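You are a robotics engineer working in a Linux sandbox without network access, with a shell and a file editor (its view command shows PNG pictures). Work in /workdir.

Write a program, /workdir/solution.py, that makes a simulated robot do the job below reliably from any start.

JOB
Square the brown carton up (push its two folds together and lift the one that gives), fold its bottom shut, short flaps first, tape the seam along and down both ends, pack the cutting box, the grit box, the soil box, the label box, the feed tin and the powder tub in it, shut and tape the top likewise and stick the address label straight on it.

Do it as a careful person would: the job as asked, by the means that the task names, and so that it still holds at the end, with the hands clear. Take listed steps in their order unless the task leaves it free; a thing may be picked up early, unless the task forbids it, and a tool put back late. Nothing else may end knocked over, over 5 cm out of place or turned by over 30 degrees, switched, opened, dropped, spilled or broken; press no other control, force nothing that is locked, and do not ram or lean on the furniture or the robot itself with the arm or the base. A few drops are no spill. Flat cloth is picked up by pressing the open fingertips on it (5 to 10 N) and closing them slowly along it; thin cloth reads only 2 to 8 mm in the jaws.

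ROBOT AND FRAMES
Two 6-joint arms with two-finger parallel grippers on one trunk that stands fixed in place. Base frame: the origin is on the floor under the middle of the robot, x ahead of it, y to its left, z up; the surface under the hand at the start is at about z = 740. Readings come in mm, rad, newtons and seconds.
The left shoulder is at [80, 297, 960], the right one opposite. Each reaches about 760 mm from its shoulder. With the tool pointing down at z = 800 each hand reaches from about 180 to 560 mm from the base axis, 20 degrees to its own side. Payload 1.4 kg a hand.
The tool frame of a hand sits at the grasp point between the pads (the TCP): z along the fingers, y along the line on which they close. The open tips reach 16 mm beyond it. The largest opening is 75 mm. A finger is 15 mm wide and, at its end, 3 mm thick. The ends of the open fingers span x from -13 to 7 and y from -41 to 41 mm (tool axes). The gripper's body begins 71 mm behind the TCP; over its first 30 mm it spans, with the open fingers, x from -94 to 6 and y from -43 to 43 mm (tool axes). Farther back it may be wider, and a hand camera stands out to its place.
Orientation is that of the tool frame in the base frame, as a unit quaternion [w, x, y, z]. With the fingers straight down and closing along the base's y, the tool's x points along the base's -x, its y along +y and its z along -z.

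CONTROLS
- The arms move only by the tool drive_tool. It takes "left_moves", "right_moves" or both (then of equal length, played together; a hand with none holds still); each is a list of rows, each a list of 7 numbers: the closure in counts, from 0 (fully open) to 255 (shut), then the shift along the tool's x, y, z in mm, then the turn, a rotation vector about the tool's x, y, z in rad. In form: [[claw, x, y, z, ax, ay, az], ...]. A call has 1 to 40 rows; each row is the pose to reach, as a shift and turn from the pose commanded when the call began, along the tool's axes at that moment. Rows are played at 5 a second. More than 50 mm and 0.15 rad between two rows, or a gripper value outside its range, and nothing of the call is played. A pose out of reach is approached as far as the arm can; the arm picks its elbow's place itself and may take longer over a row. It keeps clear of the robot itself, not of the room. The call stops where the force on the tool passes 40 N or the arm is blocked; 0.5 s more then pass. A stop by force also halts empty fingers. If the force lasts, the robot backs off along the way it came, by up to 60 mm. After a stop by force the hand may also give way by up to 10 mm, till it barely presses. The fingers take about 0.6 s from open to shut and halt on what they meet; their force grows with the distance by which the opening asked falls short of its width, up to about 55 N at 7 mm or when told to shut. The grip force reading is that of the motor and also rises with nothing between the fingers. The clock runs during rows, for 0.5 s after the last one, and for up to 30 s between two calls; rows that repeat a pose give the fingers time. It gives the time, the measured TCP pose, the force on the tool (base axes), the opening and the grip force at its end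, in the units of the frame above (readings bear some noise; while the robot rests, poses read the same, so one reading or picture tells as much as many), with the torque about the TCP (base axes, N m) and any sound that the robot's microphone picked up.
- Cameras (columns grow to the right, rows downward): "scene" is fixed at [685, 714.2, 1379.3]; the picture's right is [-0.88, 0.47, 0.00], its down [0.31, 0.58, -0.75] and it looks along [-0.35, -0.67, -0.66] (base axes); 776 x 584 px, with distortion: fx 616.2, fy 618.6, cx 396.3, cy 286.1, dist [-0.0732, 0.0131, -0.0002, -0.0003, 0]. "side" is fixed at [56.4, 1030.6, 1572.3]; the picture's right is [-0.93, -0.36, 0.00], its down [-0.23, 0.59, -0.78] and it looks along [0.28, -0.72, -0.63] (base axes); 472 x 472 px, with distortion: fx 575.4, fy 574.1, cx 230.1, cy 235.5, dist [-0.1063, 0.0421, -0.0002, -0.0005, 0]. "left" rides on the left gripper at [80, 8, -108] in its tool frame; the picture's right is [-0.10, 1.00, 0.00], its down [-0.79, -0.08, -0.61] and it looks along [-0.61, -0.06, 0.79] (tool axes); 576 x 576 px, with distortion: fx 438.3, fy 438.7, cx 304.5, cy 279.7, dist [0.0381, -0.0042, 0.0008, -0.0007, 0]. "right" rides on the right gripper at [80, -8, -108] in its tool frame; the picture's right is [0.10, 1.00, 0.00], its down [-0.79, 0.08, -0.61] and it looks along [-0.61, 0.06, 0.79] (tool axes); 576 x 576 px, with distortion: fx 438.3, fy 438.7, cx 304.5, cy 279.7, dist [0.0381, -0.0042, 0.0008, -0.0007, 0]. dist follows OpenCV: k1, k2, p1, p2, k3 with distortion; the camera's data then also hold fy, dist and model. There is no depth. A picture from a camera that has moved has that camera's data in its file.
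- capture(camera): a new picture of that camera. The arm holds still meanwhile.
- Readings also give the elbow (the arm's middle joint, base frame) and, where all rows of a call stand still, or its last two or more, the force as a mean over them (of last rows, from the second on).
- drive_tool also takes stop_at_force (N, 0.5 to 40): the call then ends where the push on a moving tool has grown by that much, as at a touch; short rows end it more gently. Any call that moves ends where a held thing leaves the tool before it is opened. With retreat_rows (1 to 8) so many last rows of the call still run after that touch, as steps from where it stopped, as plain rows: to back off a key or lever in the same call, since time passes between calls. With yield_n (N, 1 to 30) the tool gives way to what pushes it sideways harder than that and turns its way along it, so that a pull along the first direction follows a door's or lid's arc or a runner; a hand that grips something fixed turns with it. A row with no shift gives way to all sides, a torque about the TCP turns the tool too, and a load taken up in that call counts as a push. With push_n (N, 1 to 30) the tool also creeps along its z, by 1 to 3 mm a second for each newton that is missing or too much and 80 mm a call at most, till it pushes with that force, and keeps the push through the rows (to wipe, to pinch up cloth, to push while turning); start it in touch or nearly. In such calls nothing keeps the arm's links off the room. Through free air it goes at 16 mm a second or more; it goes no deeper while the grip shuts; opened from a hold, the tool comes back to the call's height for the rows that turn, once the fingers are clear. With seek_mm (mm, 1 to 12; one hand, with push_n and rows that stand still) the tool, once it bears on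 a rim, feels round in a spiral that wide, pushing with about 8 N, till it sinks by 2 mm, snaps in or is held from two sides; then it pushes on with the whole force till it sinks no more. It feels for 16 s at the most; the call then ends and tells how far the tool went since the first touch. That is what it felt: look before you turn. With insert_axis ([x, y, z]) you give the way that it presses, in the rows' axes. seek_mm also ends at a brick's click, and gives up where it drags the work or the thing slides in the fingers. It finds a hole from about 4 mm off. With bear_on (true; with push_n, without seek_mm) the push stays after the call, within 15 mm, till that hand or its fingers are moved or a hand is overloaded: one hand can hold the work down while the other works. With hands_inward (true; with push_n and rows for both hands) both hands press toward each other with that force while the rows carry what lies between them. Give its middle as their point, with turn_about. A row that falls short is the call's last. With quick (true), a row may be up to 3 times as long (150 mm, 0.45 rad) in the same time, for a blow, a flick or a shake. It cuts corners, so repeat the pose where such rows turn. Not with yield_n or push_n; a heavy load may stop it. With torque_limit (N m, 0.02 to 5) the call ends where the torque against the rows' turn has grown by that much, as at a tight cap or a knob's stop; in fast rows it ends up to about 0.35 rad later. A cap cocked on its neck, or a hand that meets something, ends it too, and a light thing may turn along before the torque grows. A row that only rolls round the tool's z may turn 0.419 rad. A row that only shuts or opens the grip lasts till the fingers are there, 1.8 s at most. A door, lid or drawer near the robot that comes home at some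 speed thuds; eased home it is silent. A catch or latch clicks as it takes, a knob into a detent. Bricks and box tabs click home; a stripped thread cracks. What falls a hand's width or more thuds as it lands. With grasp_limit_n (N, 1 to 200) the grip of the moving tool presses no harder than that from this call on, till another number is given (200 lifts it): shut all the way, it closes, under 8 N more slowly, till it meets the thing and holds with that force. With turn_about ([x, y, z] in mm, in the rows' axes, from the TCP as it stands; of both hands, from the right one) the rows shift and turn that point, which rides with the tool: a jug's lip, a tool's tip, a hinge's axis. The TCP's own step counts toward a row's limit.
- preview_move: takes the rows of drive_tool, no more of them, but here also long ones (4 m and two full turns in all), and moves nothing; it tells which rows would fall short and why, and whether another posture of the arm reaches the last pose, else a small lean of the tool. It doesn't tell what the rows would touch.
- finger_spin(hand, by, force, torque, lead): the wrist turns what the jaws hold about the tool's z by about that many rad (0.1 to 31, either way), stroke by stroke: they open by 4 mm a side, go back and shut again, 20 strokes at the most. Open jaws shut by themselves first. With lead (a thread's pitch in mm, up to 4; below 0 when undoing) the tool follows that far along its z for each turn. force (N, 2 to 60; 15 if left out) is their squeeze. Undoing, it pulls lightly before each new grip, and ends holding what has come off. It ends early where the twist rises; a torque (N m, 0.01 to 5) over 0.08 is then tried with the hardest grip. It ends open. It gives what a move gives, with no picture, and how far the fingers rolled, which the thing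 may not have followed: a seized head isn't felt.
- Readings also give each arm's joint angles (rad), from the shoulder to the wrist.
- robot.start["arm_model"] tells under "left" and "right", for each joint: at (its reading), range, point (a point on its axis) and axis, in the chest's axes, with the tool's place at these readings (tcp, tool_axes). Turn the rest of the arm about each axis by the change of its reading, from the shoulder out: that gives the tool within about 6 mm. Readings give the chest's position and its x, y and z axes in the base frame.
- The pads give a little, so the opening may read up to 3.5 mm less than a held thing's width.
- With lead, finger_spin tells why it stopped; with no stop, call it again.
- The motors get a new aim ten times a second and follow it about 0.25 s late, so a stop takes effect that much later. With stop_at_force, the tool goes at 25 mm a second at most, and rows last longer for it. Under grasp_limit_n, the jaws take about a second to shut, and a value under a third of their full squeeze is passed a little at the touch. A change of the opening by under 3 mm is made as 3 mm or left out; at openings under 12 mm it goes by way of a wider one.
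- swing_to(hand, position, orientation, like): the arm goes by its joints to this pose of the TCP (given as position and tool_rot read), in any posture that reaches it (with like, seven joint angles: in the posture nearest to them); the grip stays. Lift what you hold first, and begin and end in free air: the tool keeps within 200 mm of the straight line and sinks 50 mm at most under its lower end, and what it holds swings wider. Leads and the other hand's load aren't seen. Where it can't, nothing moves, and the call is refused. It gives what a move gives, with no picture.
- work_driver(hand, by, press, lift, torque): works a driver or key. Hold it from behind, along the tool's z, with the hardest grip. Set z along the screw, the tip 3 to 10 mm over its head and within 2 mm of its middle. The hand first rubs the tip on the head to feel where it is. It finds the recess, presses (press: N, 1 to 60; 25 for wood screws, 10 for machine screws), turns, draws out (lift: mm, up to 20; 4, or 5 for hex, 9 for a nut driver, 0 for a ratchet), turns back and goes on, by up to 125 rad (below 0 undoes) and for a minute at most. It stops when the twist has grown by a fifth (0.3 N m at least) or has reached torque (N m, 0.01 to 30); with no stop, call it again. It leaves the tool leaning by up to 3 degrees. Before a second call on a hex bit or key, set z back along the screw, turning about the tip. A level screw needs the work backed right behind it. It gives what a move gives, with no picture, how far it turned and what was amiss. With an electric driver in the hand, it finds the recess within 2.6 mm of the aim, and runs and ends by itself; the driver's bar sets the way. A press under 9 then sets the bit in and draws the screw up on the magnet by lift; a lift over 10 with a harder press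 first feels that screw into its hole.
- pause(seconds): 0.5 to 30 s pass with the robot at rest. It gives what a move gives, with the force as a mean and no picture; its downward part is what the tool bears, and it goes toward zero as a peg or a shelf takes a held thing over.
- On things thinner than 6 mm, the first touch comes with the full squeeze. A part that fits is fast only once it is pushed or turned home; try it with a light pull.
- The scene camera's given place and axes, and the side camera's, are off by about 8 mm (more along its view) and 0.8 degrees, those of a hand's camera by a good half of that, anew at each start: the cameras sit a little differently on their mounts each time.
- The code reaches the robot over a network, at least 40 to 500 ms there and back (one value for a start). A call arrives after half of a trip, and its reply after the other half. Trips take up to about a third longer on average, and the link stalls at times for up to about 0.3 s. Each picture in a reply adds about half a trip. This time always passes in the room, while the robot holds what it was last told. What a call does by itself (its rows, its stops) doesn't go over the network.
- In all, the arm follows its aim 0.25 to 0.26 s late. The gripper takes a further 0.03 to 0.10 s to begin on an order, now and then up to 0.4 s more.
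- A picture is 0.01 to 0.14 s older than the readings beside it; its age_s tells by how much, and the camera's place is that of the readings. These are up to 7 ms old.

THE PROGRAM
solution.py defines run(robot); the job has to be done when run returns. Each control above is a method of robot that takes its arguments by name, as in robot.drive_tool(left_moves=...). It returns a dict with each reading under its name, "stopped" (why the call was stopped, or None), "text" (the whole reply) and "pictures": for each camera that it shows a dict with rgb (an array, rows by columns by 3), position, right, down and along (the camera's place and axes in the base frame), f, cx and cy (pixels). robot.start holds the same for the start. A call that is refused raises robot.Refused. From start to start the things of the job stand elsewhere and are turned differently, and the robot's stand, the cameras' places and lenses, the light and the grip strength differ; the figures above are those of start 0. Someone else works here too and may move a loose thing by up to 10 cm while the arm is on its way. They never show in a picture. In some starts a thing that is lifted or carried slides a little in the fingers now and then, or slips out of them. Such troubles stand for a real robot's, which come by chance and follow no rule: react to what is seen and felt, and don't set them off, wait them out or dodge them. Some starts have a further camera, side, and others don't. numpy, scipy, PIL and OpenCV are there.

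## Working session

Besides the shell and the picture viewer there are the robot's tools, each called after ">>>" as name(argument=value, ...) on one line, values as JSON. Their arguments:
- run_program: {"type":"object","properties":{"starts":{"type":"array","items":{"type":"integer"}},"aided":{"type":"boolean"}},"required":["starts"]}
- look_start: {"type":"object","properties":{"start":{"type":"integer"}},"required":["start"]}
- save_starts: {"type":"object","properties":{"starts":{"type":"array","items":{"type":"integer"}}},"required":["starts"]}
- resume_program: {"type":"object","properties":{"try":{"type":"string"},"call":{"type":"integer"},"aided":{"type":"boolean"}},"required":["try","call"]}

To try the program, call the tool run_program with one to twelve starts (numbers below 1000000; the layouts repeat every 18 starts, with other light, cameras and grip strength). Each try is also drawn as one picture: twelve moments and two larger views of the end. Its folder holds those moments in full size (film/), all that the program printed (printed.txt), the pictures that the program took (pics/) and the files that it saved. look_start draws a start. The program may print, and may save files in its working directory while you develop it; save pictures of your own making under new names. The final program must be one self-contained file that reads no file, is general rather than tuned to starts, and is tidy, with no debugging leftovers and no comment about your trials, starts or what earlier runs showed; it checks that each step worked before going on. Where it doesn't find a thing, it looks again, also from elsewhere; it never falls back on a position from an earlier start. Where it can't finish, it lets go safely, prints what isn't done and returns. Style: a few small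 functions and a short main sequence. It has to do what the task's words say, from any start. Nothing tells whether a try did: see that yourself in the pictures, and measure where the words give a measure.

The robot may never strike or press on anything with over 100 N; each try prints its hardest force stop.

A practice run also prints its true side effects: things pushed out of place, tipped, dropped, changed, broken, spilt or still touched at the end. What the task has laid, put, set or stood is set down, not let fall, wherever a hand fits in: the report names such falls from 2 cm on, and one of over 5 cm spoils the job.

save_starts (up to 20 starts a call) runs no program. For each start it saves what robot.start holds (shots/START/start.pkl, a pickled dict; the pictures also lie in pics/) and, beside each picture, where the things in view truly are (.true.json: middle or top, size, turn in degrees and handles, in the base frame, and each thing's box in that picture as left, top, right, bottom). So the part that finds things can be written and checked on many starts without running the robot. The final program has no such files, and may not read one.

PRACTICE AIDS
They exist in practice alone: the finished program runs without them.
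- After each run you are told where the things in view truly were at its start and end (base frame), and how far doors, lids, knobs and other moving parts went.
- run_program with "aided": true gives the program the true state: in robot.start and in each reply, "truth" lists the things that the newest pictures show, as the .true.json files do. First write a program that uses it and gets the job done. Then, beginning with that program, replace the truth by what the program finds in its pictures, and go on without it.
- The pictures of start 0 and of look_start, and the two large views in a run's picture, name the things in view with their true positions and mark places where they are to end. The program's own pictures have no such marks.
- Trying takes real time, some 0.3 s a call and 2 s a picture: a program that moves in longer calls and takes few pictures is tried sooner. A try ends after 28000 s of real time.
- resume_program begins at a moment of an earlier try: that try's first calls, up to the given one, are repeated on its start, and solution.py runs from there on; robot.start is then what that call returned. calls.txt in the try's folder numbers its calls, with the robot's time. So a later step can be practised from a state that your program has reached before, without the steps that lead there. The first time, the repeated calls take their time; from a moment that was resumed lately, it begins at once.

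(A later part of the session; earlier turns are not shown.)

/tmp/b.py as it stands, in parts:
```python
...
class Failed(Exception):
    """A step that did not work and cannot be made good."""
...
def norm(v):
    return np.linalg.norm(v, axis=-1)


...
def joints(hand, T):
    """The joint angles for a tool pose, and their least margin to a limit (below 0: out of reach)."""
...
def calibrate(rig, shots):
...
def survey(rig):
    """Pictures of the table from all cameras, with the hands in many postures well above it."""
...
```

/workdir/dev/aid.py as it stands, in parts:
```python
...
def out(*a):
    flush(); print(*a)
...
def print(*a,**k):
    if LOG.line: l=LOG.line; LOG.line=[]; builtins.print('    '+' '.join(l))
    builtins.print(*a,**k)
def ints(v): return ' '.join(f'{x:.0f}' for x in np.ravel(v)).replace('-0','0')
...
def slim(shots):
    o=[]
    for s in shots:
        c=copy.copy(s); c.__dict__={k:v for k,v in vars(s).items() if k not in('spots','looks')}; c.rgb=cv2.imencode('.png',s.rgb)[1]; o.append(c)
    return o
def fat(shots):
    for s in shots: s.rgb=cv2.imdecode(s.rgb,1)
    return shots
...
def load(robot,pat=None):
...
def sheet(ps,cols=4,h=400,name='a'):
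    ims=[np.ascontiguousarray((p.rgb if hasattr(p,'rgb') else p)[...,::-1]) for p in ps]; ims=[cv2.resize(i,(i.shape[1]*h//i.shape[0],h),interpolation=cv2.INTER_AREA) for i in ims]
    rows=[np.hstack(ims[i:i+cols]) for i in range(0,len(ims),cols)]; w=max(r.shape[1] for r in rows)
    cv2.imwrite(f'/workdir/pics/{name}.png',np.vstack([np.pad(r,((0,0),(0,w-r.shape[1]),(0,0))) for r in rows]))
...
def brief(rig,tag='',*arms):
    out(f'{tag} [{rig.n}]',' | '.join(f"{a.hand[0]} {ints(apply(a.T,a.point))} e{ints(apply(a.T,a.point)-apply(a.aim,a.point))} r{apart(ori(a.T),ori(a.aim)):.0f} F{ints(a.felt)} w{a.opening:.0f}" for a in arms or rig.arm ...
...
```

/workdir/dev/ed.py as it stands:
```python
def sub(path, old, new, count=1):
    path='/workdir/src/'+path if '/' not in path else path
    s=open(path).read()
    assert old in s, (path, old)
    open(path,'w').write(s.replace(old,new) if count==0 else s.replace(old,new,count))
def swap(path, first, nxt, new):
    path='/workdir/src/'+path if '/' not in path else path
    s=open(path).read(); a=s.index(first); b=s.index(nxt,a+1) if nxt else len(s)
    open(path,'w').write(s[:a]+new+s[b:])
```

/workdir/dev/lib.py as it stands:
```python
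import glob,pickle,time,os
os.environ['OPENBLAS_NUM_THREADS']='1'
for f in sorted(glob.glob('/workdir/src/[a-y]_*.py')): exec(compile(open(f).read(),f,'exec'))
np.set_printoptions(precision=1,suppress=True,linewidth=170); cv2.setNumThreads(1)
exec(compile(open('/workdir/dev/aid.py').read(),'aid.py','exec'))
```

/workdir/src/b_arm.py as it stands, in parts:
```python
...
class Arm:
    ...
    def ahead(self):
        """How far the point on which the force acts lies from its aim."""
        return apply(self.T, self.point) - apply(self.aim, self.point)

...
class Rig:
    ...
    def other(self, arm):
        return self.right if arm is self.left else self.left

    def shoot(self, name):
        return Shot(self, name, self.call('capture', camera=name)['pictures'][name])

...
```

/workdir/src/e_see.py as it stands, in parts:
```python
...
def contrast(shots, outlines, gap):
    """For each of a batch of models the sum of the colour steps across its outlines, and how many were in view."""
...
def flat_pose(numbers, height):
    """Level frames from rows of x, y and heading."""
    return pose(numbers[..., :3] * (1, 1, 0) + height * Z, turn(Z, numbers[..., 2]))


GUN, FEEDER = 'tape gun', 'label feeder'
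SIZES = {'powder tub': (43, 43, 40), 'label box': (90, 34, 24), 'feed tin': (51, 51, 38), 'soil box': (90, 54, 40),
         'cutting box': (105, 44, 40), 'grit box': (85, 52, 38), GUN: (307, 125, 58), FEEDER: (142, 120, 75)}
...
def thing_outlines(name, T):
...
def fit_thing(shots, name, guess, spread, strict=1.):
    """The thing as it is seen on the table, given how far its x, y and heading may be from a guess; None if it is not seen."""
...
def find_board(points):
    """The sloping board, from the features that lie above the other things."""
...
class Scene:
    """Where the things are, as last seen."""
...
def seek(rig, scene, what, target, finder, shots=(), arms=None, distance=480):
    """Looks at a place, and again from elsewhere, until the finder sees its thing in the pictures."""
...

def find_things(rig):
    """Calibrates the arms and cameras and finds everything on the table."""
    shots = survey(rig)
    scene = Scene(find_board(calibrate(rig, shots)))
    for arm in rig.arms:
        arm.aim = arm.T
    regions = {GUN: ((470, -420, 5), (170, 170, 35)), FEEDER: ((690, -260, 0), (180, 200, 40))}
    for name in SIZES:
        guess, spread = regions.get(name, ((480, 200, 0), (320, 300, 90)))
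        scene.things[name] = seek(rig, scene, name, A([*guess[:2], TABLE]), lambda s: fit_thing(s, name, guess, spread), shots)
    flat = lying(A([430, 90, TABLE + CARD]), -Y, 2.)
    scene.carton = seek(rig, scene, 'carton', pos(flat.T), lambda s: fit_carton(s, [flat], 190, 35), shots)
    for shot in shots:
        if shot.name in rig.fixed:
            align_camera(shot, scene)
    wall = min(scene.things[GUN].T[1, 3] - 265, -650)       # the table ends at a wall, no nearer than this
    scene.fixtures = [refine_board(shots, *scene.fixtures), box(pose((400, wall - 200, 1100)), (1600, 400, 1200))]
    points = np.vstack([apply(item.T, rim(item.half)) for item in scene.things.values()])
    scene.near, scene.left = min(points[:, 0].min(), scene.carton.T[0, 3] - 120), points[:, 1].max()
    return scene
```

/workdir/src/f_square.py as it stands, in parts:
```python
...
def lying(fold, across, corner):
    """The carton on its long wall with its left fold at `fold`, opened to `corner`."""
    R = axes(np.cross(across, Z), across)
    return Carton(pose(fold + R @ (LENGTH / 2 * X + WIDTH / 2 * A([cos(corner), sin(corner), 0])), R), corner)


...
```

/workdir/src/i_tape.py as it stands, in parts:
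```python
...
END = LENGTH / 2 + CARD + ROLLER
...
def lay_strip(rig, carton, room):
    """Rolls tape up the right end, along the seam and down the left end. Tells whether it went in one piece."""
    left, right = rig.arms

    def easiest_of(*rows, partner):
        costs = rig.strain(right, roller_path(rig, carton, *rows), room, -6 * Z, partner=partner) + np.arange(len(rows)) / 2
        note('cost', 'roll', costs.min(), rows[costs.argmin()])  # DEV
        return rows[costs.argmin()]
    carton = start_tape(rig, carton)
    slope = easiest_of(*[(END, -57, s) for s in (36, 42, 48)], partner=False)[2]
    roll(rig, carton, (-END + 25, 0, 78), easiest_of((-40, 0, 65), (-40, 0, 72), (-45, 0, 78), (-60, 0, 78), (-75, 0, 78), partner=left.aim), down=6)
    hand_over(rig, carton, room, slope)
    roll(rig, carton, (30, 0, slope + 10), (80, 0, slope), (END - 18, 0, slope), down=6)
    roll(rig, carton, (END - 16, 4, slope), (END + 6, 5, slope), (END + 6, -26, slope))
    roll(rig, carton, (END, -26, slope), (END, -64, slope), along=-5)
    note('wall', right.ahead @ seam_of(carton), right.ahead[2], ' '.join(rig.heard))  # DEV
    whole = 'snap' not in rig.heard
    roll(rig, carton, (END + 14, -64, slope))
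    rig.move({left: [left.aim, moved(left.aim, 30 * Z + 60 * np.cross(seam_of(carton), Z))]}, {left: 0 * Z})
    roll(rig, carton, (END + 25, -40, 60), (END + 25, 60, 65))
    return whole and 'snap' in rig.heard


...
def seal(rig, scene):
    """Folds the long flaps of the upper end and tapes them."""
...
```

```bash
cd /workdir; cat src/b_arm.py; ls dev/states | grep 04-2714
```

```text
# ---------------------------------------------------------------- moving the arms

SHORT, CROWDED = 'out of reach', 'the other arm is in the way'
HARMLESS = None, SHORT, CROWDED


class Arm:
    """One arm: where it truly is, where it is meant to be, and the command that puts it there."""

    def __init__(self, hand, error):
        self.hand, self.side = hand, SIDE[hand]
        self.error = error              # joint zeros, place of the foot, seat of the camera
        self.width, self.force = 75., np.zeros(3)
        self.point = TIP                # where the force acts, in the tool's frame
        self.load, self.least = [], 0   # balls round what is held, and the least opening that holds it
        self.held = self.hold = None    # what it has taken, and the hand's pose in that thing's frame
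        self.sighted = None             # the frame of what it holds, in the tool's frame, as its camera saw it
        self.weight, self.centre = 0., TIP
        self.sense, self.trim = np.zeros(6), np.zeros(6)

    def take(self, reply):
        w, x, y, z = reply[self.hand + '_tool_rot']
        self.read = pose(reply[self.hand + '_position'], Rotation.from_quat([x, y, z, w]).as_matrix())
        self.opening = reply[self.hand + '_width']
        self.felt = A(reply[self.hand + '_ft_force'])  # DEV

    @property
    def bent(self):
        q = joints(self.hand, self.read)[0]
        frames = links(self.hand, q)
        return q + sag(frames) - GIVE * self.torque(frames, self.force, self.point)

    def torque(self, frames, force, point):
        return torques(frames, apply(frames[-1], point), force) + torques(frames, apply(frames[-1], self.centre), self.weight * Z)

    @property
    def T(self):
        return moved(links(self.hand, self.bent + self.error[:6])[-1], self.error[6:9])

    def angles(self, T, force=np.zeros(3), point=None):
        """The readings that belong to a true pose, the lead that makes a force there, and the margin to the limits."""
        T = moved(T, -self.error[6:9])
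        q, margin = joints(self.hand, T)
        frames = links(self.hand, q)
        torque = self.torque(frames, force, self.point if point is None else point)
        q = q - self.error[:6] - sag(frames) + GIVE * torque
        lead = torque / STIFFNESS
        return q, lead, np.minimum(np.minimum(q + lead - LOW, HIGH - q - lead).min(-1), np.maximum(margin, 0) * 3 + margin)

    def wanted(self, T, force):
        """The readings and the lead for a pose; where a joint is at its limit, the others keep the force's point in its place."""
        q, lead, _ = self.angles(T, force)
        goal, low, high = apply(links(self.hand, q)[-1], self.point), LOW + .02 - lead, HIGH - .02 - lead
        for _ in range(8 * ((q < low) | (q > high)).any()):
            q, free = np.clip(q, low, high), np.ones_like(q)
            frames = links(self.hand, q)
            at = apply(frames[-1], self.point)
            for _ in range(2):
                slopes = np.stack([torques(frames, at, f) * free for f in 1000 * EYE], -1)
                step = times(slopes @ inv(slopes.swapaxes(-1, -2) @ slopes + 400 * EYE), goal - at)
                free = (low < q + step) & (q + step < high)
            q = q + step
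        return np.clip(q, low, high), lead

    @property
    def ahead(self):
        """How far the point on which the force acts lies from its aim."""
        return apply(self.T, self.point) - apply(self.aim, self.point)

    def balls(self, width=None):
        return np.vstack([hull(self.hand, self.width if width is None else width)] + [(6, *b) for b in self.load])

    def forget(self):
        """After a stop the robot takes the measured pose for its command."""
        self.raw, self.aim = self.read, self.T
        self.force, self.sense, self.trim = np.zeros(3), np.zeros(6), np.zeros(6)

    def commands(self, path, forces):
        """Joint commands along a path that make up for the joints' errors, friction and softness."""
        q, lead = self.wanted(path, forces)
        last, rows = self.wanted(self.aim, self.force)[0], []
        for now, push in zip(q, lead):
            step, last = now - last, now
            self.trim = self.trim * np.exp(-np.abs(step) / np.where(step * self.trim < 0, .003, .1))
            self.sense = np.clip(self.sense + step / .003, -1, 1)
            rows.append(now + push + FRICTION * self.sense + self.trim)
        return np.clip(rows, LOW + .01, HIGH - .01)


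class Rig:
    """The robot, moved by true poses and by the forces that the hands are to exert."""

    def __init__(self, robot):
        self.robot, self.error, self.heard = robot, np.zeros(42), set()
        self.errors = {name: self.error[slot] for name, slot in SLOTS.items()}
        self.fixed = [name for name in robot.start['pictures'] if name not in HANDS]
        self.arms = [Arm(hand, self.errors[hand]) for hand in HANDS]
        self.left, self.right = self.arms
        self.take(robot.start)
        for arm in self.arms:
            self.zero(arm)

    def take(self, reply):
        self.clock = reply.get('clock', getattr(self, 'clock', 0))  # DEV
        for arm in self.arms:
            if arm.hand + '_position' in reply:
                arm.take(reply)

    def call(self, name, **arguments):
        reply = getattr(self.robot, name)(**arguments)
        self.take(reply)
        self.heard.update(*(re.findall(r'\w+', line) for line in re.findall('heard: (.*)', reply['text'])))
        return reply

    def other(self, arm):
        return self.right if arm is self.left else self.left

    def shoot(self, name):
        return Shot(self, name, self.call('capture', camera=name)['pictures'][name])

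    def wait(self, seconds):
        self.call('pause', seconds=float(np.clip(seconds, .5, 30)))

    def zero(self, arm):
        """Makes the robot's command known by setting it to the one that keeps the arm, with its load, where it is."""
        q = joints(arm.hand, arm.read)[0]
        q = q + arm.torque(links(arm.hand, q), np.zeros(3), TIP) / STIFFNESS
        T = links(arm.hand, np.clip(q, LOW + .01, HIGH - .01))[-1]
        x, y, z, w = Rotation.from_matrix(ori(T)).as_quat()
        try:
            self.call('swing_to', hand=arm.hand, position=pos(T).tolist(), orientation=[w, x, y, z])
            arm.unsure = False
        except self.robot.Refused:
            arm.unsure = True
        arm.forget()
        arm.raw = T

    def send(self, commands, widths=None, **options):
        """Plays joint commands {arm: rows}, with more rows where the steps are long. Tells why it stopped, if it did."""
        poses = {arm: np.concatenate([[arm.raw], links(arm.hand, q)[-1]]) for arm, q in commands.items()}
        steps = np.max([np.maximum(norm(np.diff(pos(T), axis=0)) / 46, apart(ori(T[1:]), ori(T[:-1])) / 8)
                        for T in poses.values()], axis=0)
        index, part = A([(i, (k + 1) / n) for i, n in enumerate(np.floor(steps).astype(int) + 1) for k in range(n)]).T
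        for first in range(0, len(index), 40):
            i, moves, ends = index[first:first + 40].astype(int), {}, {}
            for arm, T in poses.items():
                rows = between(T[i], T[i + 1], part[first:first + 40])
                ends[arm], rows = rows[-1], inv(arm.raw) @ rows
                width = widths[arm][i] if widths else np.full(len(i), arm.width)
                moves[arm.hand + '_moves'] = np.c_[np.clip(255 * (1 - width / 75), 0, 255), pos(rows), rotvec(ori(rows))].tolist()
            reply = self.call('drive_tool', **moves, **options)
            for arm in poses:
                arm.raw = ends[arm]
                if arm.load and (arm.opening < arm.least or 'left the tool' in reply['text']):
                    arm.load, arm.weight = [], 0
                    self.after_stop({**reply, 'text': ''}, commands, widths, i) if reply['stopped'] else self.zero(arm)
                    raise Slipped(f'something slipped out of the {arm.hand} hand')
            if reply['stopped']:
                return self.after_stop(reply, commands, widths, i)
            if 'out of reach' in reply['text']:
                for arm in poses:
                    self.zero(arm)
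                return CROWDED if 'other arm' in reply['text'] else SHORT

    def after_stop(self, reply, commands, widths, index):
        """A stop slackens both arms: renews the push of one that stood still, and goes on if nothing was amiss."""
        for arm in self.arms:
            arm.raw, arm.unsure = arm.read, True
        row = re.search(r'stopped in row (\d+)', reply['text'])
        rest = slice(index[int(row[1]) - 1 if row else -1], None)
        still = {arm: arm.commands(A([arm.aim] * 2), arm.force) for arm in self.arms if arm not in commands and arm.force.any()}
        harmless = 'left the tool' in reply['text']
        if still:
            self.send(still)
        if harmless:
            return self.send({arm: q[rest] for arm, q in commands.items()}, widths and {arm: w[rest] for arm, w in widths.items()})
        for arm in commands:
            self.zero(arm)
        return reply['stopped']

    def move(self, paths, forces=None, speed=150, rest=0, widths=None, **options):
        """Moves arms together along {arm: poses}; the {arm: forces} that they exert and their widths change from pose to pose."""
        keys, states = {}, {}
        for arm, path in zip(paths, np.broadcast_arrays(*[np.reshape(path, (-1, 4, 4)) for path in paths.values()])):
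            keys[arm] = np.concatenate([[arm.aim], path])
            states[arm] = np.tile(np.r_[arm.force, arm.width], (len(keys[arm]), 1))
            states[arm][1:, :3], states[arm][1:, 3] = (forces or {}).get(arm, arm.force), (widths or {}).get(arm, arm.width)
        spans = np.max([np.max([norm(np.diff(apply(T, arm.point), axis=0)) / speed,
                                apart(ori(T[1:]), ori(T[:-1])) / min(38, 12 + speed / 5),
                                norm(np.diff(states[arm], axis=0) / (12, 12, 12, 25))], axis=0) for arm, T in keys.items()], axis=0)
        clock = np.r_[0, np.cumsum(spans + 1e-6)]
        count = int(np.ceil(clock[-1] * 5))
        u = np.interp(np.arange(1, count + rest + 1) / count * clock[-1], clock, np.arange(len(clock)))
        i = np.minimum(u.astype(int), len(spans) - 1)
        commands, openings = {}, {}
        for arm, T in keys.items():
            state = states[arm][i] + (u - i)[:, None] * (states[arm][i + 1] - states[arm][i])
            commands[arm], openings[arm] = arm.commands(between(T[i], T[i + 1], u - i, arm.point), state[:, :3]), state[:, 3]
            arm.aim, arm.force, arm.width = T[-1], state[-1, :3], state[-1, 3]
        return self.send(commands, openings, **options)

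    def grip(self, arm, width, **options):
        arm.width = width
        return self.move({arm: arm.aim}, rest=3, **options)

    def settle(self, *arms, within=1., tries=4):
        """Corrects what is left of the position error of hands that touch nothing."""
        for _ in range(tries):
            commands = {}
            for arm in arms:
                if max(norm(arm.ahead), 2 * apart(ori(arm.T), ori(arm.aim))) > within:
                    now = joints(arm.hand, arm.read)[0]
                    want, lead = arm.wanted(arm.aim, arm.force)
                    short, lag = want - now, joints(arm.hand, arm.raw)[0] - now - lead
                    way = np.sign(short)
                    lag = np.where(np.abs(short) > .0008, way * np.maximum(way * lag, .75 * FRICTION), lag - short)
                    arm.sense = np.clip(lag / FRICTION, -1, 1)
                    arm.trim = np.clip(lag - FRICTION * arm.sense, -.04, .04)
                    commands[arm] = arm.commands(A([arm.aim] * 2), arm.force)
            if not commands or self.send(commands):
                return

    def room(self, arm, q, balls, boxes, partner=None):
        """The free distance round each ball of an arm: to the boxes, and to the other arm at a pose (False: leave it out)."""
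        centres = ball_centres(arm.hand, q, balls)
        room = clearance(centres, BODY + boxes)
        local = apply(inv(links(arm.hand, q)[1])[..., None, :, :], centres)
        own = norm(local - np.clip(local[..., 2:], 0, 264) * Z) - 45
        room = np.where(balls[:, 0] > 3, np.minimum(room, own), room)
        if partner is not False:
            other = self.other(arm)
            theirs = other.balls()
            theirs = theirs[theirs[:, 4] > 4]
            points = ball_centres(other.hand, joints(other.hand, other.aim if partner is None else partner)[0], theirs)
            bulk = theirs[:, 4] + 8 + 20 * (theirs[:, 0] < 4)
            gaps = [(spatial.distance.cdist(part, points) - bulk).min(-1) for part in np.array_split(centres.reshape(-1, 3), room.size // 4000 + 1)]
            room = np.minimum(room, np.concatenate(gaps).reshape(room.shape) - 20 * (balls[:, 0] < 4))
        return room - balls[:, 4]

    def strain(self, arm, poses, boxes, force=np.zeros(3), width=None, partner=None, point=None):
        """A cost for each pose: near 0 with room to spare, over 20 at a joint's limit or in a collision."""
        point = arm.point if point is None else point
        q, _, margin = arm.angles(poses, force, point)
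        cost = (np.maximum(0, .22 - margin) / .09) ** 2 + 50 * (margin < .02)
        balls = arm.balls(width)
        reach = np.where(balls[:, 0] < 6, 200, np.hypot(balls[:, 1] - point[0], balls[:, 3] - point[2]))
        balls, need, fit = balls[reach > 22], np.minimum(20, reach[reach > 22] / 5), margin > 0
        if fit.any():
            room = (self.room(arm, q[fit] + arm.error[:6], balls, boxes, partner) / need).min(-1)
            cost[fit] += 8 * np.maximum(0, 1 - room) ** 2 + 12 * (room < 0)
        return cost

    def route(self, arm, start, goal, boxes, partner=None):
        """The poses on the best way round the boxes and the other arm, and a cost that is over 10 where it grazes them."""
        ends = A([start, goal])
        lifts = [moved(ends, lift * Z - back * ends[:, :3, 2]) for lift, back in ((0, 60), (70, 0), (140, 0), (130, 80), (240, 0))]
        spots = [pose((x, y * arm.side, z), turn(Y, -50) @ DOWN) for x in (330, 450) for y in (-60, 150, 380) for z in (1000, 1150)]
        nodes, margin = joints(arm.hand, np.concatenate([ends, *lifts, spots]))
        raised = nodes[:2, None] + np.radians([(0, -10, 0, 0, 0, 0), (0, -24, 0, 0, 0, 0), (0, -20, 14, 0, 0, 0), (0, -40, 20, 0, 0, 0)])
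        nodes = np.clip(np.vstack([nodes[:2], nodes[2:][margin[2:] > .05], *raised]), LOW, HIGH)
        balls = arm.balls()
        need = np.minimum(22, self.room(arm, nodes[:2], balls, boxes, partner) - 1)
        origin = ball_centres(arm.hand, nodes[:2], balls)

        def leg(i, j):
            size = np.abs(nodes[i] - nodes[j]).max()
            return np.linspace(nodes[i], nodes[j], int(size / .04) + 2)

        def cost(i, j):
            q = leg(i, j)
            gone = norm(ball_centres(arm.hand, q, balls)[:, None] - origin)
            lack = np.minimum(22, (need + gone / 6).min(1)) - self.room(arm, q, balls, boxes, partner)
            return ((np.maximum(0, lack.max(-1)) / 7) ** 3).sum()

        queue, done = [(0, True, (0,))], set()
        while True:
            total, checked, route = heapq.heappop(queue)
            if route[-1] in done:
                continue
            if not checked:
                heapq.heappush(queue, (total + cost(*route[-2:]), True, route))
            elif route[-1] == 1:
                break
            else:
                done.add(route[-1])
                for j in set(range(len(nodes))) - done:
                    heapq.heappush(queue, (total + .1 + norm((nodes[j] - nodes[route[-1]]) * [1, 1, 1, .6, .6, .3]), False, route + (j,)))
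        path = links(arm.hand, np.vstack([leg(i, j)[1:] for i, j in zip(route, route[1:])]))[-1]
        path[-1] = goal
        return path, total

    def make_way(self, arm):
        """Draws an arm up and away from the other."""
        mine, theirs = [ball_centres(a.hand, joints(a.hand, a.aim)[0], a.balls()) for a in (arm, self.other(arm))]
        gaps = mine[:, None] - theirs
        away = unit((gaps / norm(gaps)[..., None] ** 5).sum((0, 1)))
        self.move({arm: moved(arm.aim, 50 * (away + arm.side * Y) * (1, 1, 0) + 40 * Z)})

    def travel(self, arm, goal, boxes, speed=200, rest=0):
        """Takes an arm round the boxes and the other arm to a pose."""
        other, nearest = self.other(arm), links(arm.hand, np.clip(joints(arm.hand, goal)[0], LOW, HIGH))[-1]
        for attempt in range(4 * (norm(pos(nearest) - pos(goal)) < 35)):
            if arm.unsure:
                self.zero(arm)
            stopped = self.move({arm: self.route(arm, arm.aim, goal, boxes)[0]}, speed=speed, rest=rest)
            if not stopped and (arm.unsure or norm(arm.ahead) > 14 or apart(ori(arm.T), ori(goal)) > 4):
                note('astray', arm.hand, arm.ahead, apart(ori(arm.T), ori(goal)))  # DEV
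                self.zero(arm)
                stopped = self.move({arm: goal})
            if norm(pos(arm.T) - pos(goal)) < 40:
                return
            if stopped == CROWDED:
                self.make_way(other if attempt % 2 and not other.force.any() else arm)
            else:
                self.move({arm: moved(arm.aim, 30 * Z)})
        raise Failed(f'the {arm.hand} arm does not get where it should')


def smoothest(orientations, costs, stiffness=1.):
    """Picks one orientation for each stage so that their costs and the turns between them are least."""
    keep = [np.argsort(c)[:500] for c in costs]
    options = [orientations[k] for k in keep]
    total, back = costs[0][keep[0]], []
    for before, now, c, k in zip(options, options[1:], costs[1:], keep[1:]):
        turns = 3 - now.reshape(-1, 9) @ before.reshape(-1, 9).T
        ways = total + 15 * stiffness * turns
        back.append(ways.argmin(1))
        total = ways.min(1) + c[k]
    picks = [total.argmin()]
    for b in back[::-1]:
        picks.insert(0, b[picks[0]])
    note('cost', 'tip', max(c[k[i]] for c, k, i in zip(costs, keep, picks)))  # DEV
    return A([o[i] for o, i in zip(options, picks)])

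04-2714_0_67_152.60_242.5_246.1.pkl
04-2714_10_826_1791.50_247.5_502.2.pkl
04-2714_11_872_1885.90_368.7_302.6.pkl
04-2714_1_92_193.10_357.5_246.9.pkl
04-2714_2_150_316.50_294.7_251.0.pkl
04-2714_3_218_491.10_271.5_240.3.pkl
04-2714_4_238_542.60_283.9_247.6.pkl
04-2714_5_456_1031.30_276.4_473.4.pkl
04-2714_6_492_1107.40_254.6_276.2.pkl
04-2714_7_679_1494.30_233.6_252.1.pkl
04-2714_8_715_1570.70_253.0_250.5.pkl
04-2714_9_793_1731.00_304.8_510.3.pkl
```

```bash
cd /workdir; rm -f dev/log*; cat > dev/exp.py <<'E'
from lib import *
import lib
_init=Rig.__init__
def init(s,robot):
    _init(s,robot); s.fixed=['scene']
Rig.__init__=init
def run(robot):
    if robot.start.get('clock',0)==0:
        rig=Rig(robot); shots=survey(rig); pts=calibrate(rig,shots)
        pickle.dump((slim(shots),pts,robot.start.get('truth')),open('/workdir/dev/survey96.pkl','wb')); return
    rig,scene,i=load(robot)
    _roll=lib.roll; ps=[]
    def roll(rig,carton,*plan,**k):
        _roll(rig,carton,*plan,**k)
        q=joints('right',rig.right.read)[0]
        out(plan[-1],k); brief(rig); out('   q',ints(np.degrees(q)),'cmd-q',ints(np.degrees(joints('right',rig.right.raw)[0]-q)), 'unsure',rig.right.unsure)
        if plan[-1][0]>0 and len(ps)<12: ps.append(rig.shoot('scene')); ps.append(rig.shoot('side'))
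    lib.roll=roll
    _lay=lib.lay_strip
    def lay(*a):
        _lay(*a); sheet(ps,4,380); raise SystemExit
    lib.lay_strip=lay
    try: seal(rig,scene)
    except SystemExit: pass
E

```

```text
(no output)
```

>>> run_program(starts=[96], aided=true)

```text
start 96: the program ran to its end; ended at 105 s after 66 calls; force stops 0; side effects: none; picture: runs/178_start96/film.png
truly, at the start (base frame, mm): brown carton middle [325.0, 15.0, 742.0], turned -90.0 degrees; cutting box middle [208.0, 409.0, 760.0], turned 83.0 degrees; brown carton inside top [280.0, 15.0, 828.0], turned -90.0 degrees; grit box middle [230.0, 225.0, 759.0], turned 0.0 degrees; soil box middle [389.0, 348.0, 760.0], turned 179.0 degrees; label box middle [424.0, 193.0, 752.0], turned 152.0 degrees; feed tin middle [524.0, 159.0, 759.0], turned 12.0 degrees; powder tub middle [535.0, 385.0, 760.0], turned 158.0 degrees; address label middle [550.0, -210.0, 815.0], turned -90.0 degrees; brown carton left bottom flap middle [235.0, 50.0, 749.0], turned to 0.0 degrees (shut 90.0, open 0.0); brown carton left wall middle [325.0, 50.0, 749.0], turned to 2.0 degrees (shut 90.0, open 0.0); brown carton front bottom flap middle [231.0, 15.0, 742.0], turned to 0.0 degrees (shut 90.0, open 0.0); brown carton left top flap middle [415.0, 50.0, 749.0], turned to 0.0 degrees (shut 90.0, open 0.0); brown carton front top flap middle [419.0, 15.0, 742.0], turned to 0.0 degrees (shut 90.0, open 0.0); brown carton back bottom flap middle [231.0, -155.0, 752.0], turned to 0.0 degrees (shut 90.0, open 0.0); brown carton back wall middle [325.0, -155.0, 752.0], turned to 178.0 degrees (shut 90.0, open 0.0)
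truly, at the end (base frame, mm): brown carton middle [325.0, 15.0, 742.0], turned -90.0 degrees; cutting box middle [208.0, 409.0, 760.0], turned 83.0 degrees; brown carton inside top [280.0, 15.0, 828.0], turned -90.0 degrees; grit box middle [230.0, 225.0, 759.0], turned 0.0 degrees; soil box middle [389.0, 348.0, 760.0], turned 179.0 degrees; label box middle [424.0, 193.0, 752.0], turned 152.0 degrees; feed tin middle [524.0, 159.0, 759.0], turned 12.0 degrees; powder tub middle [535.0, 385.0, 760.0], turned 158.0 degrees; address label middle [550.0, -210.0, 815.0], turned -90.0 degrees; green tape gun middle [359.0, -411.0, 769.0], turned 10.0 degrees; brown carton right bottom flap middle [235.0, -190.0, 745.0], turned to -0.0 degrees (shut 90.0, open 0.0); brown carton right wall middle [325.0, -190.0, 745.0], turned to 2.0 degrees (shut 90.0, open 0.0); brown carton back bottom flap middle [231.0, -155.0, 752.0], turned to 0.0 degrees (shut 90.0, open 0.0); brown carton back wall middle [325.0, -155.0, 752.0], turned to 178.0 degrees (shut 90.0, open 0.0); brown carton right top flap middle [415.0, -190.0, 745.0], turned to -0.0 degrees (shut 90.0, open 0.0); brown carton back top flap middle [419.0, -155.0, 752.0], turned to 0.0 degrees (shut 90.0, open 0.0)
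truly, parts that move: brown carton left bottom flap turns from 90 (shut) to 0 (open) degrees: 0 at the start, 0 to 0 on the way, 0 at the end; brown carton left wall turns from 90 (shut) to 0 (open) degrees: 2 at the start, 2 to 2 on the way, 2 at the end; brown carton front bottom flap turns from 90 (shut) to 0 (open) degrees: 0 at the start, 0 to 0 on the way, 0 at the end; brown carton left top flap turns from 90 (shut) to 0 (open) degrees: 0 at the start, 0 to 0 on the way, 0 at the end; brown carton front top flap turns from 90 (shut) to 0 (open) degrees: 0 at the start, 0 to 0 on the way, 0 at the end; brown carton back bottom flap turns from 90 (shut) to 0 (open) degrees: 0 at the start, 0 to 0 on the way, 0 at the end; brown carton back wall turns from 90 (shut) to 0 (open) degrees: 178 at the start, 178 to 178 on the way, 178 at the end; brown carton right bottom flap turns from 90 (shut) to 0 (open) degrees: -0 at the start, -0 to -0 on the way, -0 at the end
```

>>> resume_program(try="177_start94", call=238, aided=true)

```text
start 94: the program ran to its end; ended at 668 s after 66 calls; force stops 0; side effects: pk gun is still touched; picture: runs/179_start94/film.png
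truly, at the start (base frame, mm): brown carton middle [427.0, -56.0, 742.0], turned -83.0 degrees; cutting box middle [509.0, 241.0, 760.0], turned 22.0 degrees; brown carton inside top [383.0, -62.0, 828.0], turned -83.0 degrees; grit box middle [430.0, 145.0, 759.0], turned 157.0 degrees; soil box middle [635.0, 305.0, 760.0], turned -121.0 degrees; label box middle [516.0, 332.0, 752.0], turned -4.0 degrees; feed tin middle [683.0, 80.0, 759.0], turned 33.0 degrees; powder tub middle [594.0, 162.0, 760.0], turned 90.0 degrees; address label middle [814.0, -263.0, 815.0], turned -83.0 degrees; brown carton left bottom flap middle [333.0, -33.0, 749.0], turned to 0.0 degrees (shut 90.0, open 0.0); brown carton front bottom flap middle [334.0, -68.0, 742.0], turned to 0.0 degrees (shut 90.0, open 0.0); brown carton left wall middle [422.0, -21.0, 749.0], turned to 2.0 degrees (shut 90.0, open 0.0); brown carton back bottom flap middle [356.0, -237.0, 752.0], turned to 0.0 degrees (shut 90.0, open 0.0); brown carton back wall middle [449.0, -225.0, 752.0], turned to 178.0 degrees (shut 90.0, open 0.0); brown carton left top flap middle [512.0, -10.0, 749.0], turned to 0.0 degrees (shut 90.0, open 0.0); brown carton front top flap middle [520.0, -44.0, 742.0], turned to 0.0 degrees (shut 90.0, open 0.0)
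truly, at the end (base frame, mm): brown carton middle [345.0, -114.0, 876.0], turned -42.0 degrees; cutting box middle [509.0, 241.0, 760.0], turned 22.0 degrees; brown carton inside top [403.0, -49.0, 921.0], turned -42.0 degrees; grit box middle [484.0, 154.0, 759.0], turned 167.0 degrees; soil box middle [635.0, 305.0, 760.0], turned -121.0 degrees; label box middle [516.0, 332.0, 752.0], turned -4.0 degrees; feed tin middle [683.0, 80.0, 759.0], turned 33.0 degrees; powder tub middle [594.0, 162.0, 760.0], turned 90.0 degrees; address label middle [814.0, -263.0, 815.0], turned -83.0 degrees; green tape gun middle [275.0, 66.0, 1164.0], turned -37.0 degrees; brown carton back bottom flap middle [437.0, -21.0, 927.0], turned to 90.4 degrees (shut 90.0, open 0.0); brown carton back wall middle [466.0, 11.0, 876.0], turned to 92.3 degrees (shut 90.0, open 0.0); brown carton left bottom flap middle [345.0, 1.0, 914.0], turned to 102.4 degrees (shut 90.0, open 0.0); brown carton left wall middle [315.0, 30.0, 876.0], turned to 87.7 degrees (shut 90.0, open 0.0); brown carton front bottom flap middle [374.0, -82.0, 927.0], turned to 90.5 degrees (shut 90.0, open 0.0); brown carton right bottom flap middle [465.0, -103.0, 919.0], turned to 95.2 degrees (shut 90.0, open 0.0)
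truly, parts that move: brown carton left bottom flap turns from 90 (shut) to 0 (open) degrees: 0 at the start, 0 to 170.4 on the way, 102.4 at the end; brown carton front bottom flap turns from 90 (shut) to 0 (open) degrees: 0 at the start, -13.3 to 90.6 on the way, 90.5 at the end; brown carton left wall turns from 90 (shut) to 0 (open) degrees: 2 at the start, 2 to 135 on the way, 87.7 at the end; brown carton back bottom flap turns from 90 (shut) to 0 (open) degrees: 0 at the start, -10.8 to 90.4 on the way, 90.4 at the end; brown carton back wall turns from 90 (shut) to 0 (open) degrees: 178 at the start, 45 to 178 on the way, 92.3 at the end; brown carton left top flap turns from 90 (shut) to 0 (open) degrees: 0 at the start, 0 to 1.4 on the way, 1.1 at the end; brown carton front top flap turns from 90 (shut) to 0 (open) degrees: 0 at the start, -1.5 to 5.1 on the way, 2.9 at the end; brown carton back top flap turns from 90 (shut) to 0 (open) degrees: 0 at the start, -1.8 to 1 on the way, 0.3 at the end
```

```bash
cd /workdir; cat dev/log_* | cut -c1-260; cat > /tmp/s96.py <<'E'
from lib import *
shots,pts,truth=pickle.load(open('/workdir/dev/survey96.pkl','rb')); fat(shots)
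import lib
def nt(k,*a):
    if k=='thing': print(a[0],a[1],a[2])
lib.note=nt
for name in list(SIZES)[:6]:
    t=time.time(); fit_thing(shots,name,(480,200,0),(320,300,90)); print(time.time()-t)
fit_thing(shots,'cutting box',(208,409,83),(20,20,10))
for s in shots:
    t,n=contrast([s],thing_outlines('cutting box',flat_pose(A([[208,409,83.]]),760)),2); print(s.name,t,n)
E
cd dev; PYTHONPATH=.:$PYTHONPATH python3 /tmp/s96.py
```

```text
=== load 04-2714_4_238_542.60_283.9_247.6.pkl 542.60_283.9_247.5
    tip:4 tip:4 c254(400 -55 h138 k88 f95 90 102 91) [tape gu 257 e-1 -3 0 q45/1] [gun 2 -2 -8 0 71] [gun 2 0 0 0 73]
(-155.5, -57, 84) {}
 [268] l 393 -55 935 e-2 -9 1 r2 F-1 1 18 w66 | r 519 -156 892 e2 4 8 r2 F3 1 -2 w22
   q 3 7 111 -16 44 -10 cmd-q 1 -2 0 -5 0 -3 unsure False
(-137.5, -57, 84) {}
 [271] l 394 -55 935 e-2 -9 1 r2 F0 0 18 w66 | r 506 -144 890 e2 4 7 r2 F3 -1 -3 w22
   q 5 5 114 -17 41 -9 cmd-q 1 -2 0 -5 -1 -3 unsure False
(-135.5, -57, 84) {'along': 5}
 [272] l 401 -58 937 e6 -12 2 r2 F-1 0 17 w66 | r 501 -141 889 e-1 5 5 r2 F7 -4 -3 w22
   q 5 4 115 -17 42 -8 cmd-q 2 -2 1 0 6 4 unsure False
    [wall 5]
(-135.5, -30, 84) {'along': 5}
 [273] l 402 -58 937 e6 -12 3 r2 F-1 1 17 w66 | r 500 -139 917 e0 5 6 r2 F5 -4 -7 w22
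   q 6 3 110 -11 41 -8 cmd-q 3 -2 -1 1 5 4 unsure False
(-135.5, -14, 84) {'along': 5}
 [274] l 402 -58 936 e7 -12 2 r2 F0 0 17 w66 | r 501 -138 936 e0 6 9 r2 F3 -4 -5 w22
   q 6 2 106 -7 41 -8 cmd-q 2 -2 -1 1 5 3 unsure False
(-110.5, 5, 78) {}
 [277] l 398 -55 934 e2 -9 0 r1 F0 -1 19 w66 | r 485 -124 955 e3 3 10 r2 F4 0 -2 w22
   q 13 -5 109 -4 33 -13 cmd-q 1 -2 0 -6 -1 -4 unsure False
    roll:29(136 -57 48) roll:2(-75 0 78)
(-75, 0, 78) {'down': 6}
 [279] l 396 -54 934 e1 -8 -1 r1 F0 0 19 w66 | r 456 -104 943 e1 -1 2 r1 F3 0 2 w22
   q 18 -9 114 -4 27 -13 cmd-q 1 -1 2 0 -1 -1 unsure False
(117.5, 0, 48) {'down': 6}
 [285] l 407 11 935 e0 -3 0 r1 F-1 0 20 w0 | r 312 27 943 e-3 -1 2 r2 F0 -3 -2 w22
   q 80 -4 119 -13 -38 -32 cmd-q 1 1 1 -3 -1 0 unsure False
(141.5, -26, 48) {}
 [290] l 407 11 935 e0 -3 0 r1 F-2 1 21 w0 | r 297 52 931 e0 8 16 r3 F0 1 -2 w22
   q 84 1 120 -22 -43 -33 cmd-q 0 1 1 -5 -1 -3 unsure False
(135.5, -64, 48) {'along': -5}
 [294] l 405 11 933 e-2 -2 -2 r2 F1 -1 20 w0 | r 339 -5 941 e37 -45 64 r11 F-1 1 6 w22
   q 81 2 125 -30 -47 -45 cmd-q 0 3 3 -3 0 3 unsure False
    [wall -58 64 rip]
(149.5, -64, 48) {}
 [297] l 407 11 935 e0 -2 0 r1 F-1 0 19 w0 | r 302 56 919 e10 6 42 r5 F0 -1 -4 w22
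   q 85 4 122 -31 -45 -35 cmd-q 1 2 2 -4 1 0 unsure False
(160.5, 60, 65) {}
 [302] l 450 55 959 e2 -2 -5 r1 F-3 -2 -1 w0 | r 289 63 1018 e5 5 17 r3 F0 0 -6 w22
   q 75 -7 100 7 -32 -16 cmd-q 1 -1 0 -5 -1 -2 unsure False
powder tub [526.9 384.5   0. ] 0.41390413724459135
1.875842809677124
label box [415.5 193.8 -28.7] 0.5899299852775804
5.729065895080566
feed tin [515.2 159.1   0. ] 0.4178347395948766
1.125887155532837
soil box [381.1 349.3  -1.5] 0.5351858139038086
5.291543006896973
cutting box [531.8 -14.2   0.2] 0.08383256857239603
5.862372875213623
grit box [221.7 226.    1.1] 0.37426303911812697
1.1332464218139648
cutting box [199.7 408.8  83. ] 0.3111176678514856
right [0.] [0]
right [0.] [0]
right [0.] [0]
right [0.] [0]
right [0.] [0]
right [0.] [0]
right [0.] [0]
right [0.] [0]
right [-1.1] [36]
right [0.] [0]
right [0.] [0]
right [0.] [0]
right [0.] [0]
right [0.] [0]
right [0.] [0]
left [0.] [2]
left [0.] [0]
left [0.] [0]
left [2.9] [28]
left [0.] [0]
left [0.] [0]
left [0.] [0]
left [3.4] [17]
left [0.] [0]
left [0.] [0]
left [0.] [0]
left [0.] [2]
left [0.] [0]
left [0.] [0]
left [0.] [0]
scene [-0.1] [36]
```

View /workdir/pics/a.png

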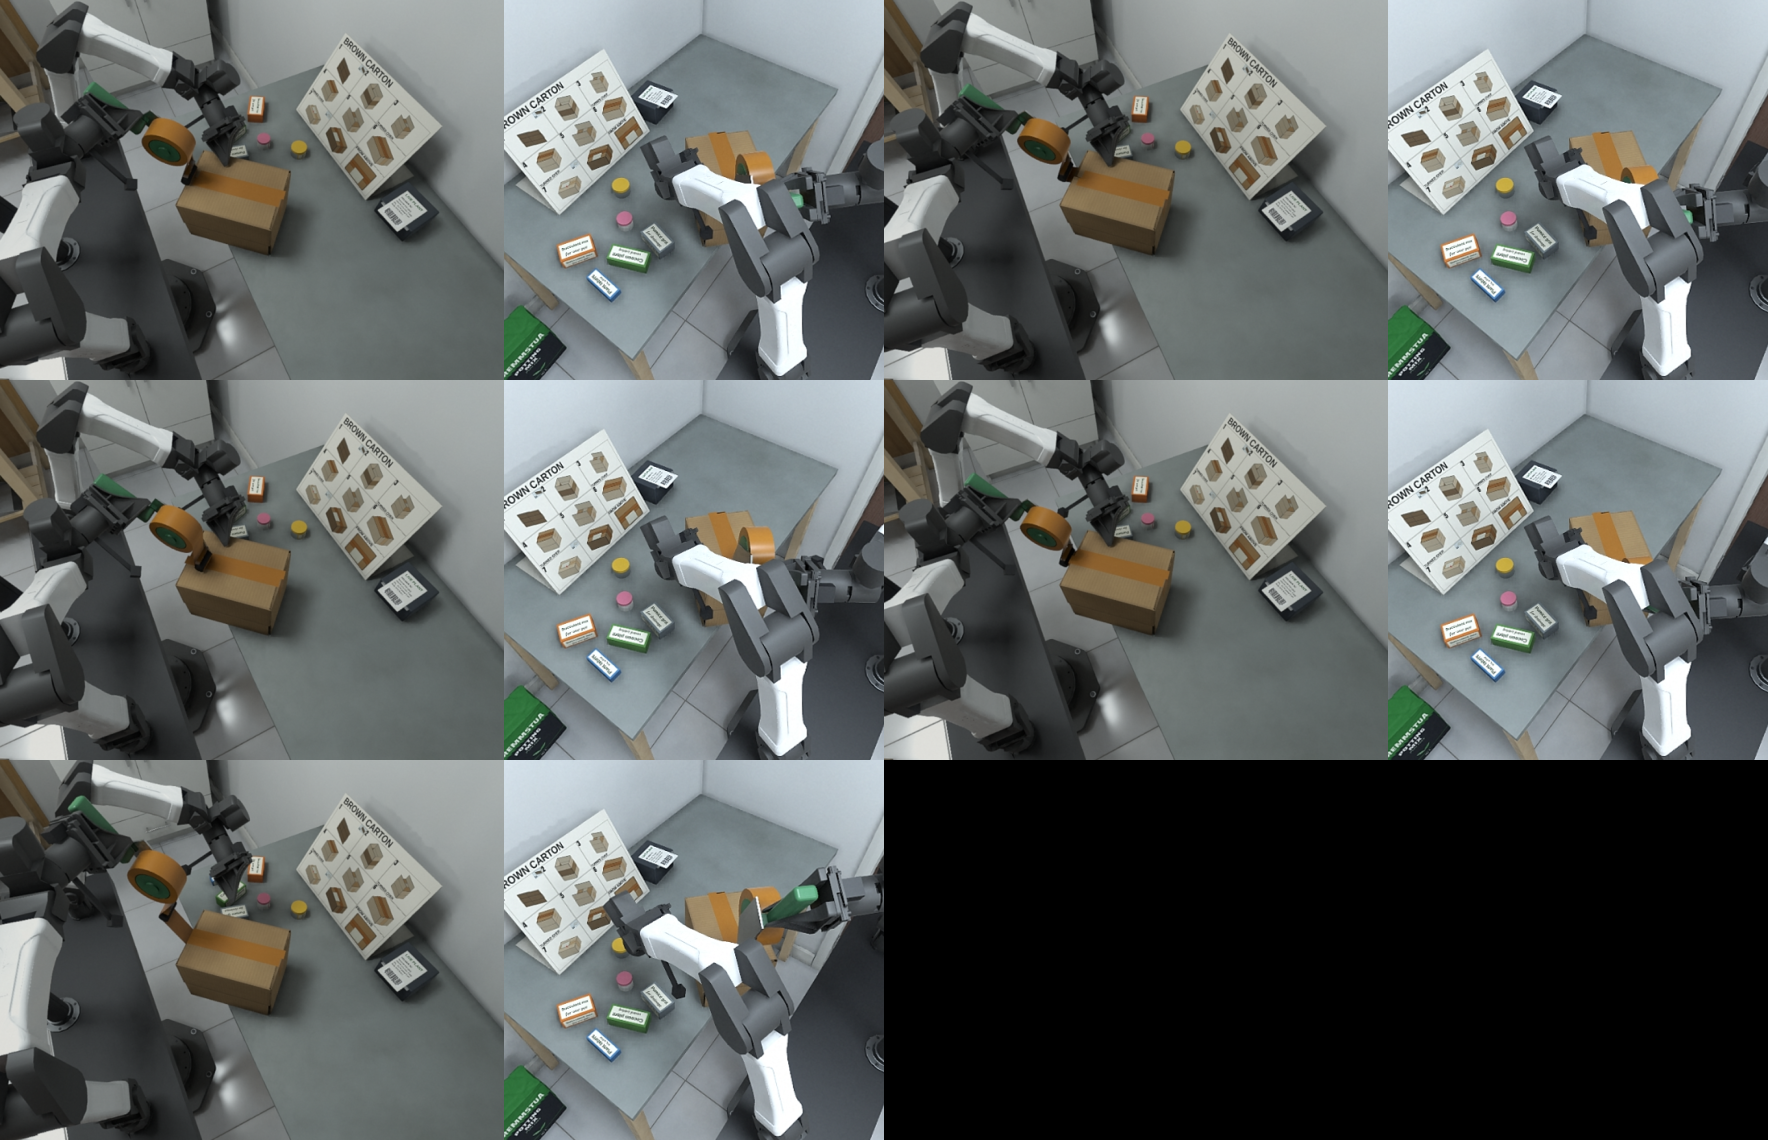

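```bash
cd /workdir/dev; cat > /tmp/e.py <<'E'
from ed import *
sub('i_tape.py',"""    roll(rig, carton, (END, -26, slope), (END, -64, slope), along=-5)
""","""    lag = np.clip(right.ahead[2] - 5, 0, 18)        # the roller has to be below the edge before it is pushed at the wall
    if lag > 2:
        roll(rig, carton, (END + 6, -26 - lag, slope))
    roll(rig, carton, (END, -26 - lag, slope), (END, -64 - lag / 2, slope), along=-5)
""")
sub('i_tape.py',"    roll(rig, carton, (END + 14, -64, slope))\n","    roll(rig, carton, (END + 14, -64 - lag / 2, slope))\n")
sub('e_see.py','''def find_things(rig):
''','''def find_thing(rig, scene, name, shots):
    """Searches a thing's part of the table as a whole and quarter by quarter, if need be with new pictures of each quarter."""
    regions = {GUN: ((470, -420, 5), (170, 170, 35)), FEEDER: ((690, -260, 0), (180, 200, 40))}
    guess, spread = A(regions.get(name, ((470, 210, 0), (330, 310, 90))), float)
    quarters = guess + spread * A([(x, y, 0) for x in (-.5, .5) for y in (.5, -.5)])

    def finder(shots):
        for middle, part, strict in [(guess, 1, 1)] + [(quarter, .55, 1.4) for quarter in quarters]:
            found = fit_thing(shots, name, middle, spread * (part, part, 1), strict)
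            if found and all(norm(pos(found.T) - pos(other.T)) > 36 for other in scene.things.values()):
                return found
    for x, y, _ in quarters:
        with contextlib.suppress(Failed):
            return seek(rig, scene, name, A([x, y, TABLE]), finder, shots, [rig.left if y > -60 else rig.right])
    raise Failed(f'the {name} is not seen')


def find_things(rig):
''')
swap('e_see.py',"    regions = {GUN: ((470, -420, 5), (170, 170, 35)), FEEDER: ((690, -260, 0), (180, 200, 40))}\n    for name in SIZES:","    flat = lying(","""    for name in SIZES:
        scene.things[name] = find_thing(rig, scene, name, shots)
""")
E
PYTHONPATH=. python3 /tmp/e.py; tail -42 ../src/e_see.py; cat > /tmp/s96.py <<'E'
from lib import *
shots,pts,truth=pickle.load(open('/workdir/dev/survey96.pkl','rb')); fat(shots)
import lib
def nt(k,*a):
    if k=='thing': print(a[0],a[1],round(a[2],2))
lib.note=nt
scene=Scene(find_board(pts)); rig=Record(left=1,right=2)
for name in SIZES:
    t=time.time(); scene.things[name]=find_thing(rig,scene,name,shots); print('   ',round(time.time()-t))
print('false hits in quarters')
g,sp=A([470,210,0.]),A([330,310,90.])
for name in ('cutting box','grit box'):
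  for q in g+sp*A([(x, y, 0) for x in (-.5, .5) for y in (.5, -.5)]): fit_thing(shots,name,q,sp*(.55,.55,1))
E
PYTHONPATH=.:$PYTHONPATH python3 /tmp/s96.py; ls set | wc -l; ls set | head -3
```

```text
    def varied(n):
        return pose(pos(face) + n[..., :3] * (1, 1, 0), turn(Z, n[..., 2]) @ ori(face))
    numbers, quality = fit(shots, lambda n: [outline('white', varied(n), (420, 297), 8)], np.zeros(3), (20, 130, 6), (1, 1, .3), (14, 8, 5, 3))
    note('board', numbers, 100 * quality)  # DEV
    return box(varied(numbers) @ pose(R=axes(X, Y).T) @ pose(30 * X), (60, 436, 304)) if quality > .12 else board


def find_thing(rig, scene, name, shots):
    """Searches a thing's part of the table as a whole and quarter by quarter, if need be with new pictures of each quarter."""
    regions = {GUN: ((470, -420, 5), (170, 170, 35)), FEEDER: ((690, -260, 0), (180, 200, 40))}
    guess, spread = A(regions.get(name, ((470, 210, 0), (330, 310, 90))), float)
    quarters = guess + spread * A([(x, y, 0) for x in (-.5, .5) for y in (.5, -.5)])

    def finder(shots):
        for middle, part, strict in [(guess, 1, 1)] + [(quarter, .55, 1.4) for quarter in quarters]:
            found = fit_thing(shots, name, middle, spread * (part, part, 1), strict)
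            if found and all(norm(pos(found.T) - pos(other.T)) > 36 for other in scene.things.values()):
                return found
    for x, y, _ in quarters:
        with contextlib.suppress(Failed):
            return seek(rig, scene, name, A([x, y, TABLE]), finder, shots, [rig.left if y > -60 else rig.right])
    raise Failed(f'the {name} is not seen')


def find_things(rig):
    """Calibrates the arms and cameras and finds everything on the table."""
    shots = survey(rig)
    scene = Scene(find_board(calibrate(rig, shots)))
    for arm in rig.arms:
        arm.aim = arm.T
    for name in SIZES:
        scene.things[name] = find_thing(rig, scene, name, shots)
    flat = lying(A([430, 90, TABLE + CARD]), -Y, 2.)
    scene.carton = seek(rig, scene, 'carton', pos(flat.T), lambda s: fit_carton(s, [flat], 190, 35), shots)
    for shot in shots:
        if shot.name in rig.fixed:
            align_camera(shot, scene)
    wall = min(scene.things[GUN].T[1, 3] - 265, -650)       # the table ends at a wall, no nearer than this
    scene.fixtures = [refine_board(shots, *scene.fixtures), box(pose((400, wall - 200, 1100)), (1600, 400, 1200))]
    points = np.vstack([apply(item.T, rim(item.half)) for item in scene.things.values()])
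    scene.near, scene.left = min(points[:, 0].min(), scene.carton.T[0, 3] - 120), points[:, 1].max()
    return scene
powder tub [526.8 384.6   0. ] 0.41
    2
label box [415.5 193.8 -28.7] 0.59
    5
feed tin [515.3 159.    0. ] 0.42
    1
soil box [381.2 349.1  -1.4] 0.53
    5
cutting box [571.1 -42.8 101.2] 0.09
cutting box [373.  345.9  -0.9] 0.13
cutting box [436.8 173.2 -16. ] 0.04
cutting box [557.9 210.9 -61.5] 0.07
cutting box [571.3 -42.9 -78.8] 0.09
19
00_6850.pkl
00_7086.pkl
01_1839.pklTraceback (most recent call last):
  File "/tmp/s96.py", line 9, in <module>
    t=time.time(); scene.things[name]=find_thing(rig,scene,name,shots); print('   ',round(time.time()-t))
                                      ~~~~~~~~~~^^^^^^^^^^^^^^^^^^^^^^
  File "/workdir/src/e_see.py", line 297, in find_thing
    return seek(rig, scene, name, A([x, y, TABLE]), finder, shots, [rig.left if y > -60 else rig.right])
  File "/workdir/src/e_see.py", line 221, in seek
    shots.append(look(rig, arm, target, distance, scene.boxes(), -bearing * arm.side))
                                                                            ^^^^^^^^
AttributeError: 'int' object has no attribute 'side'
```

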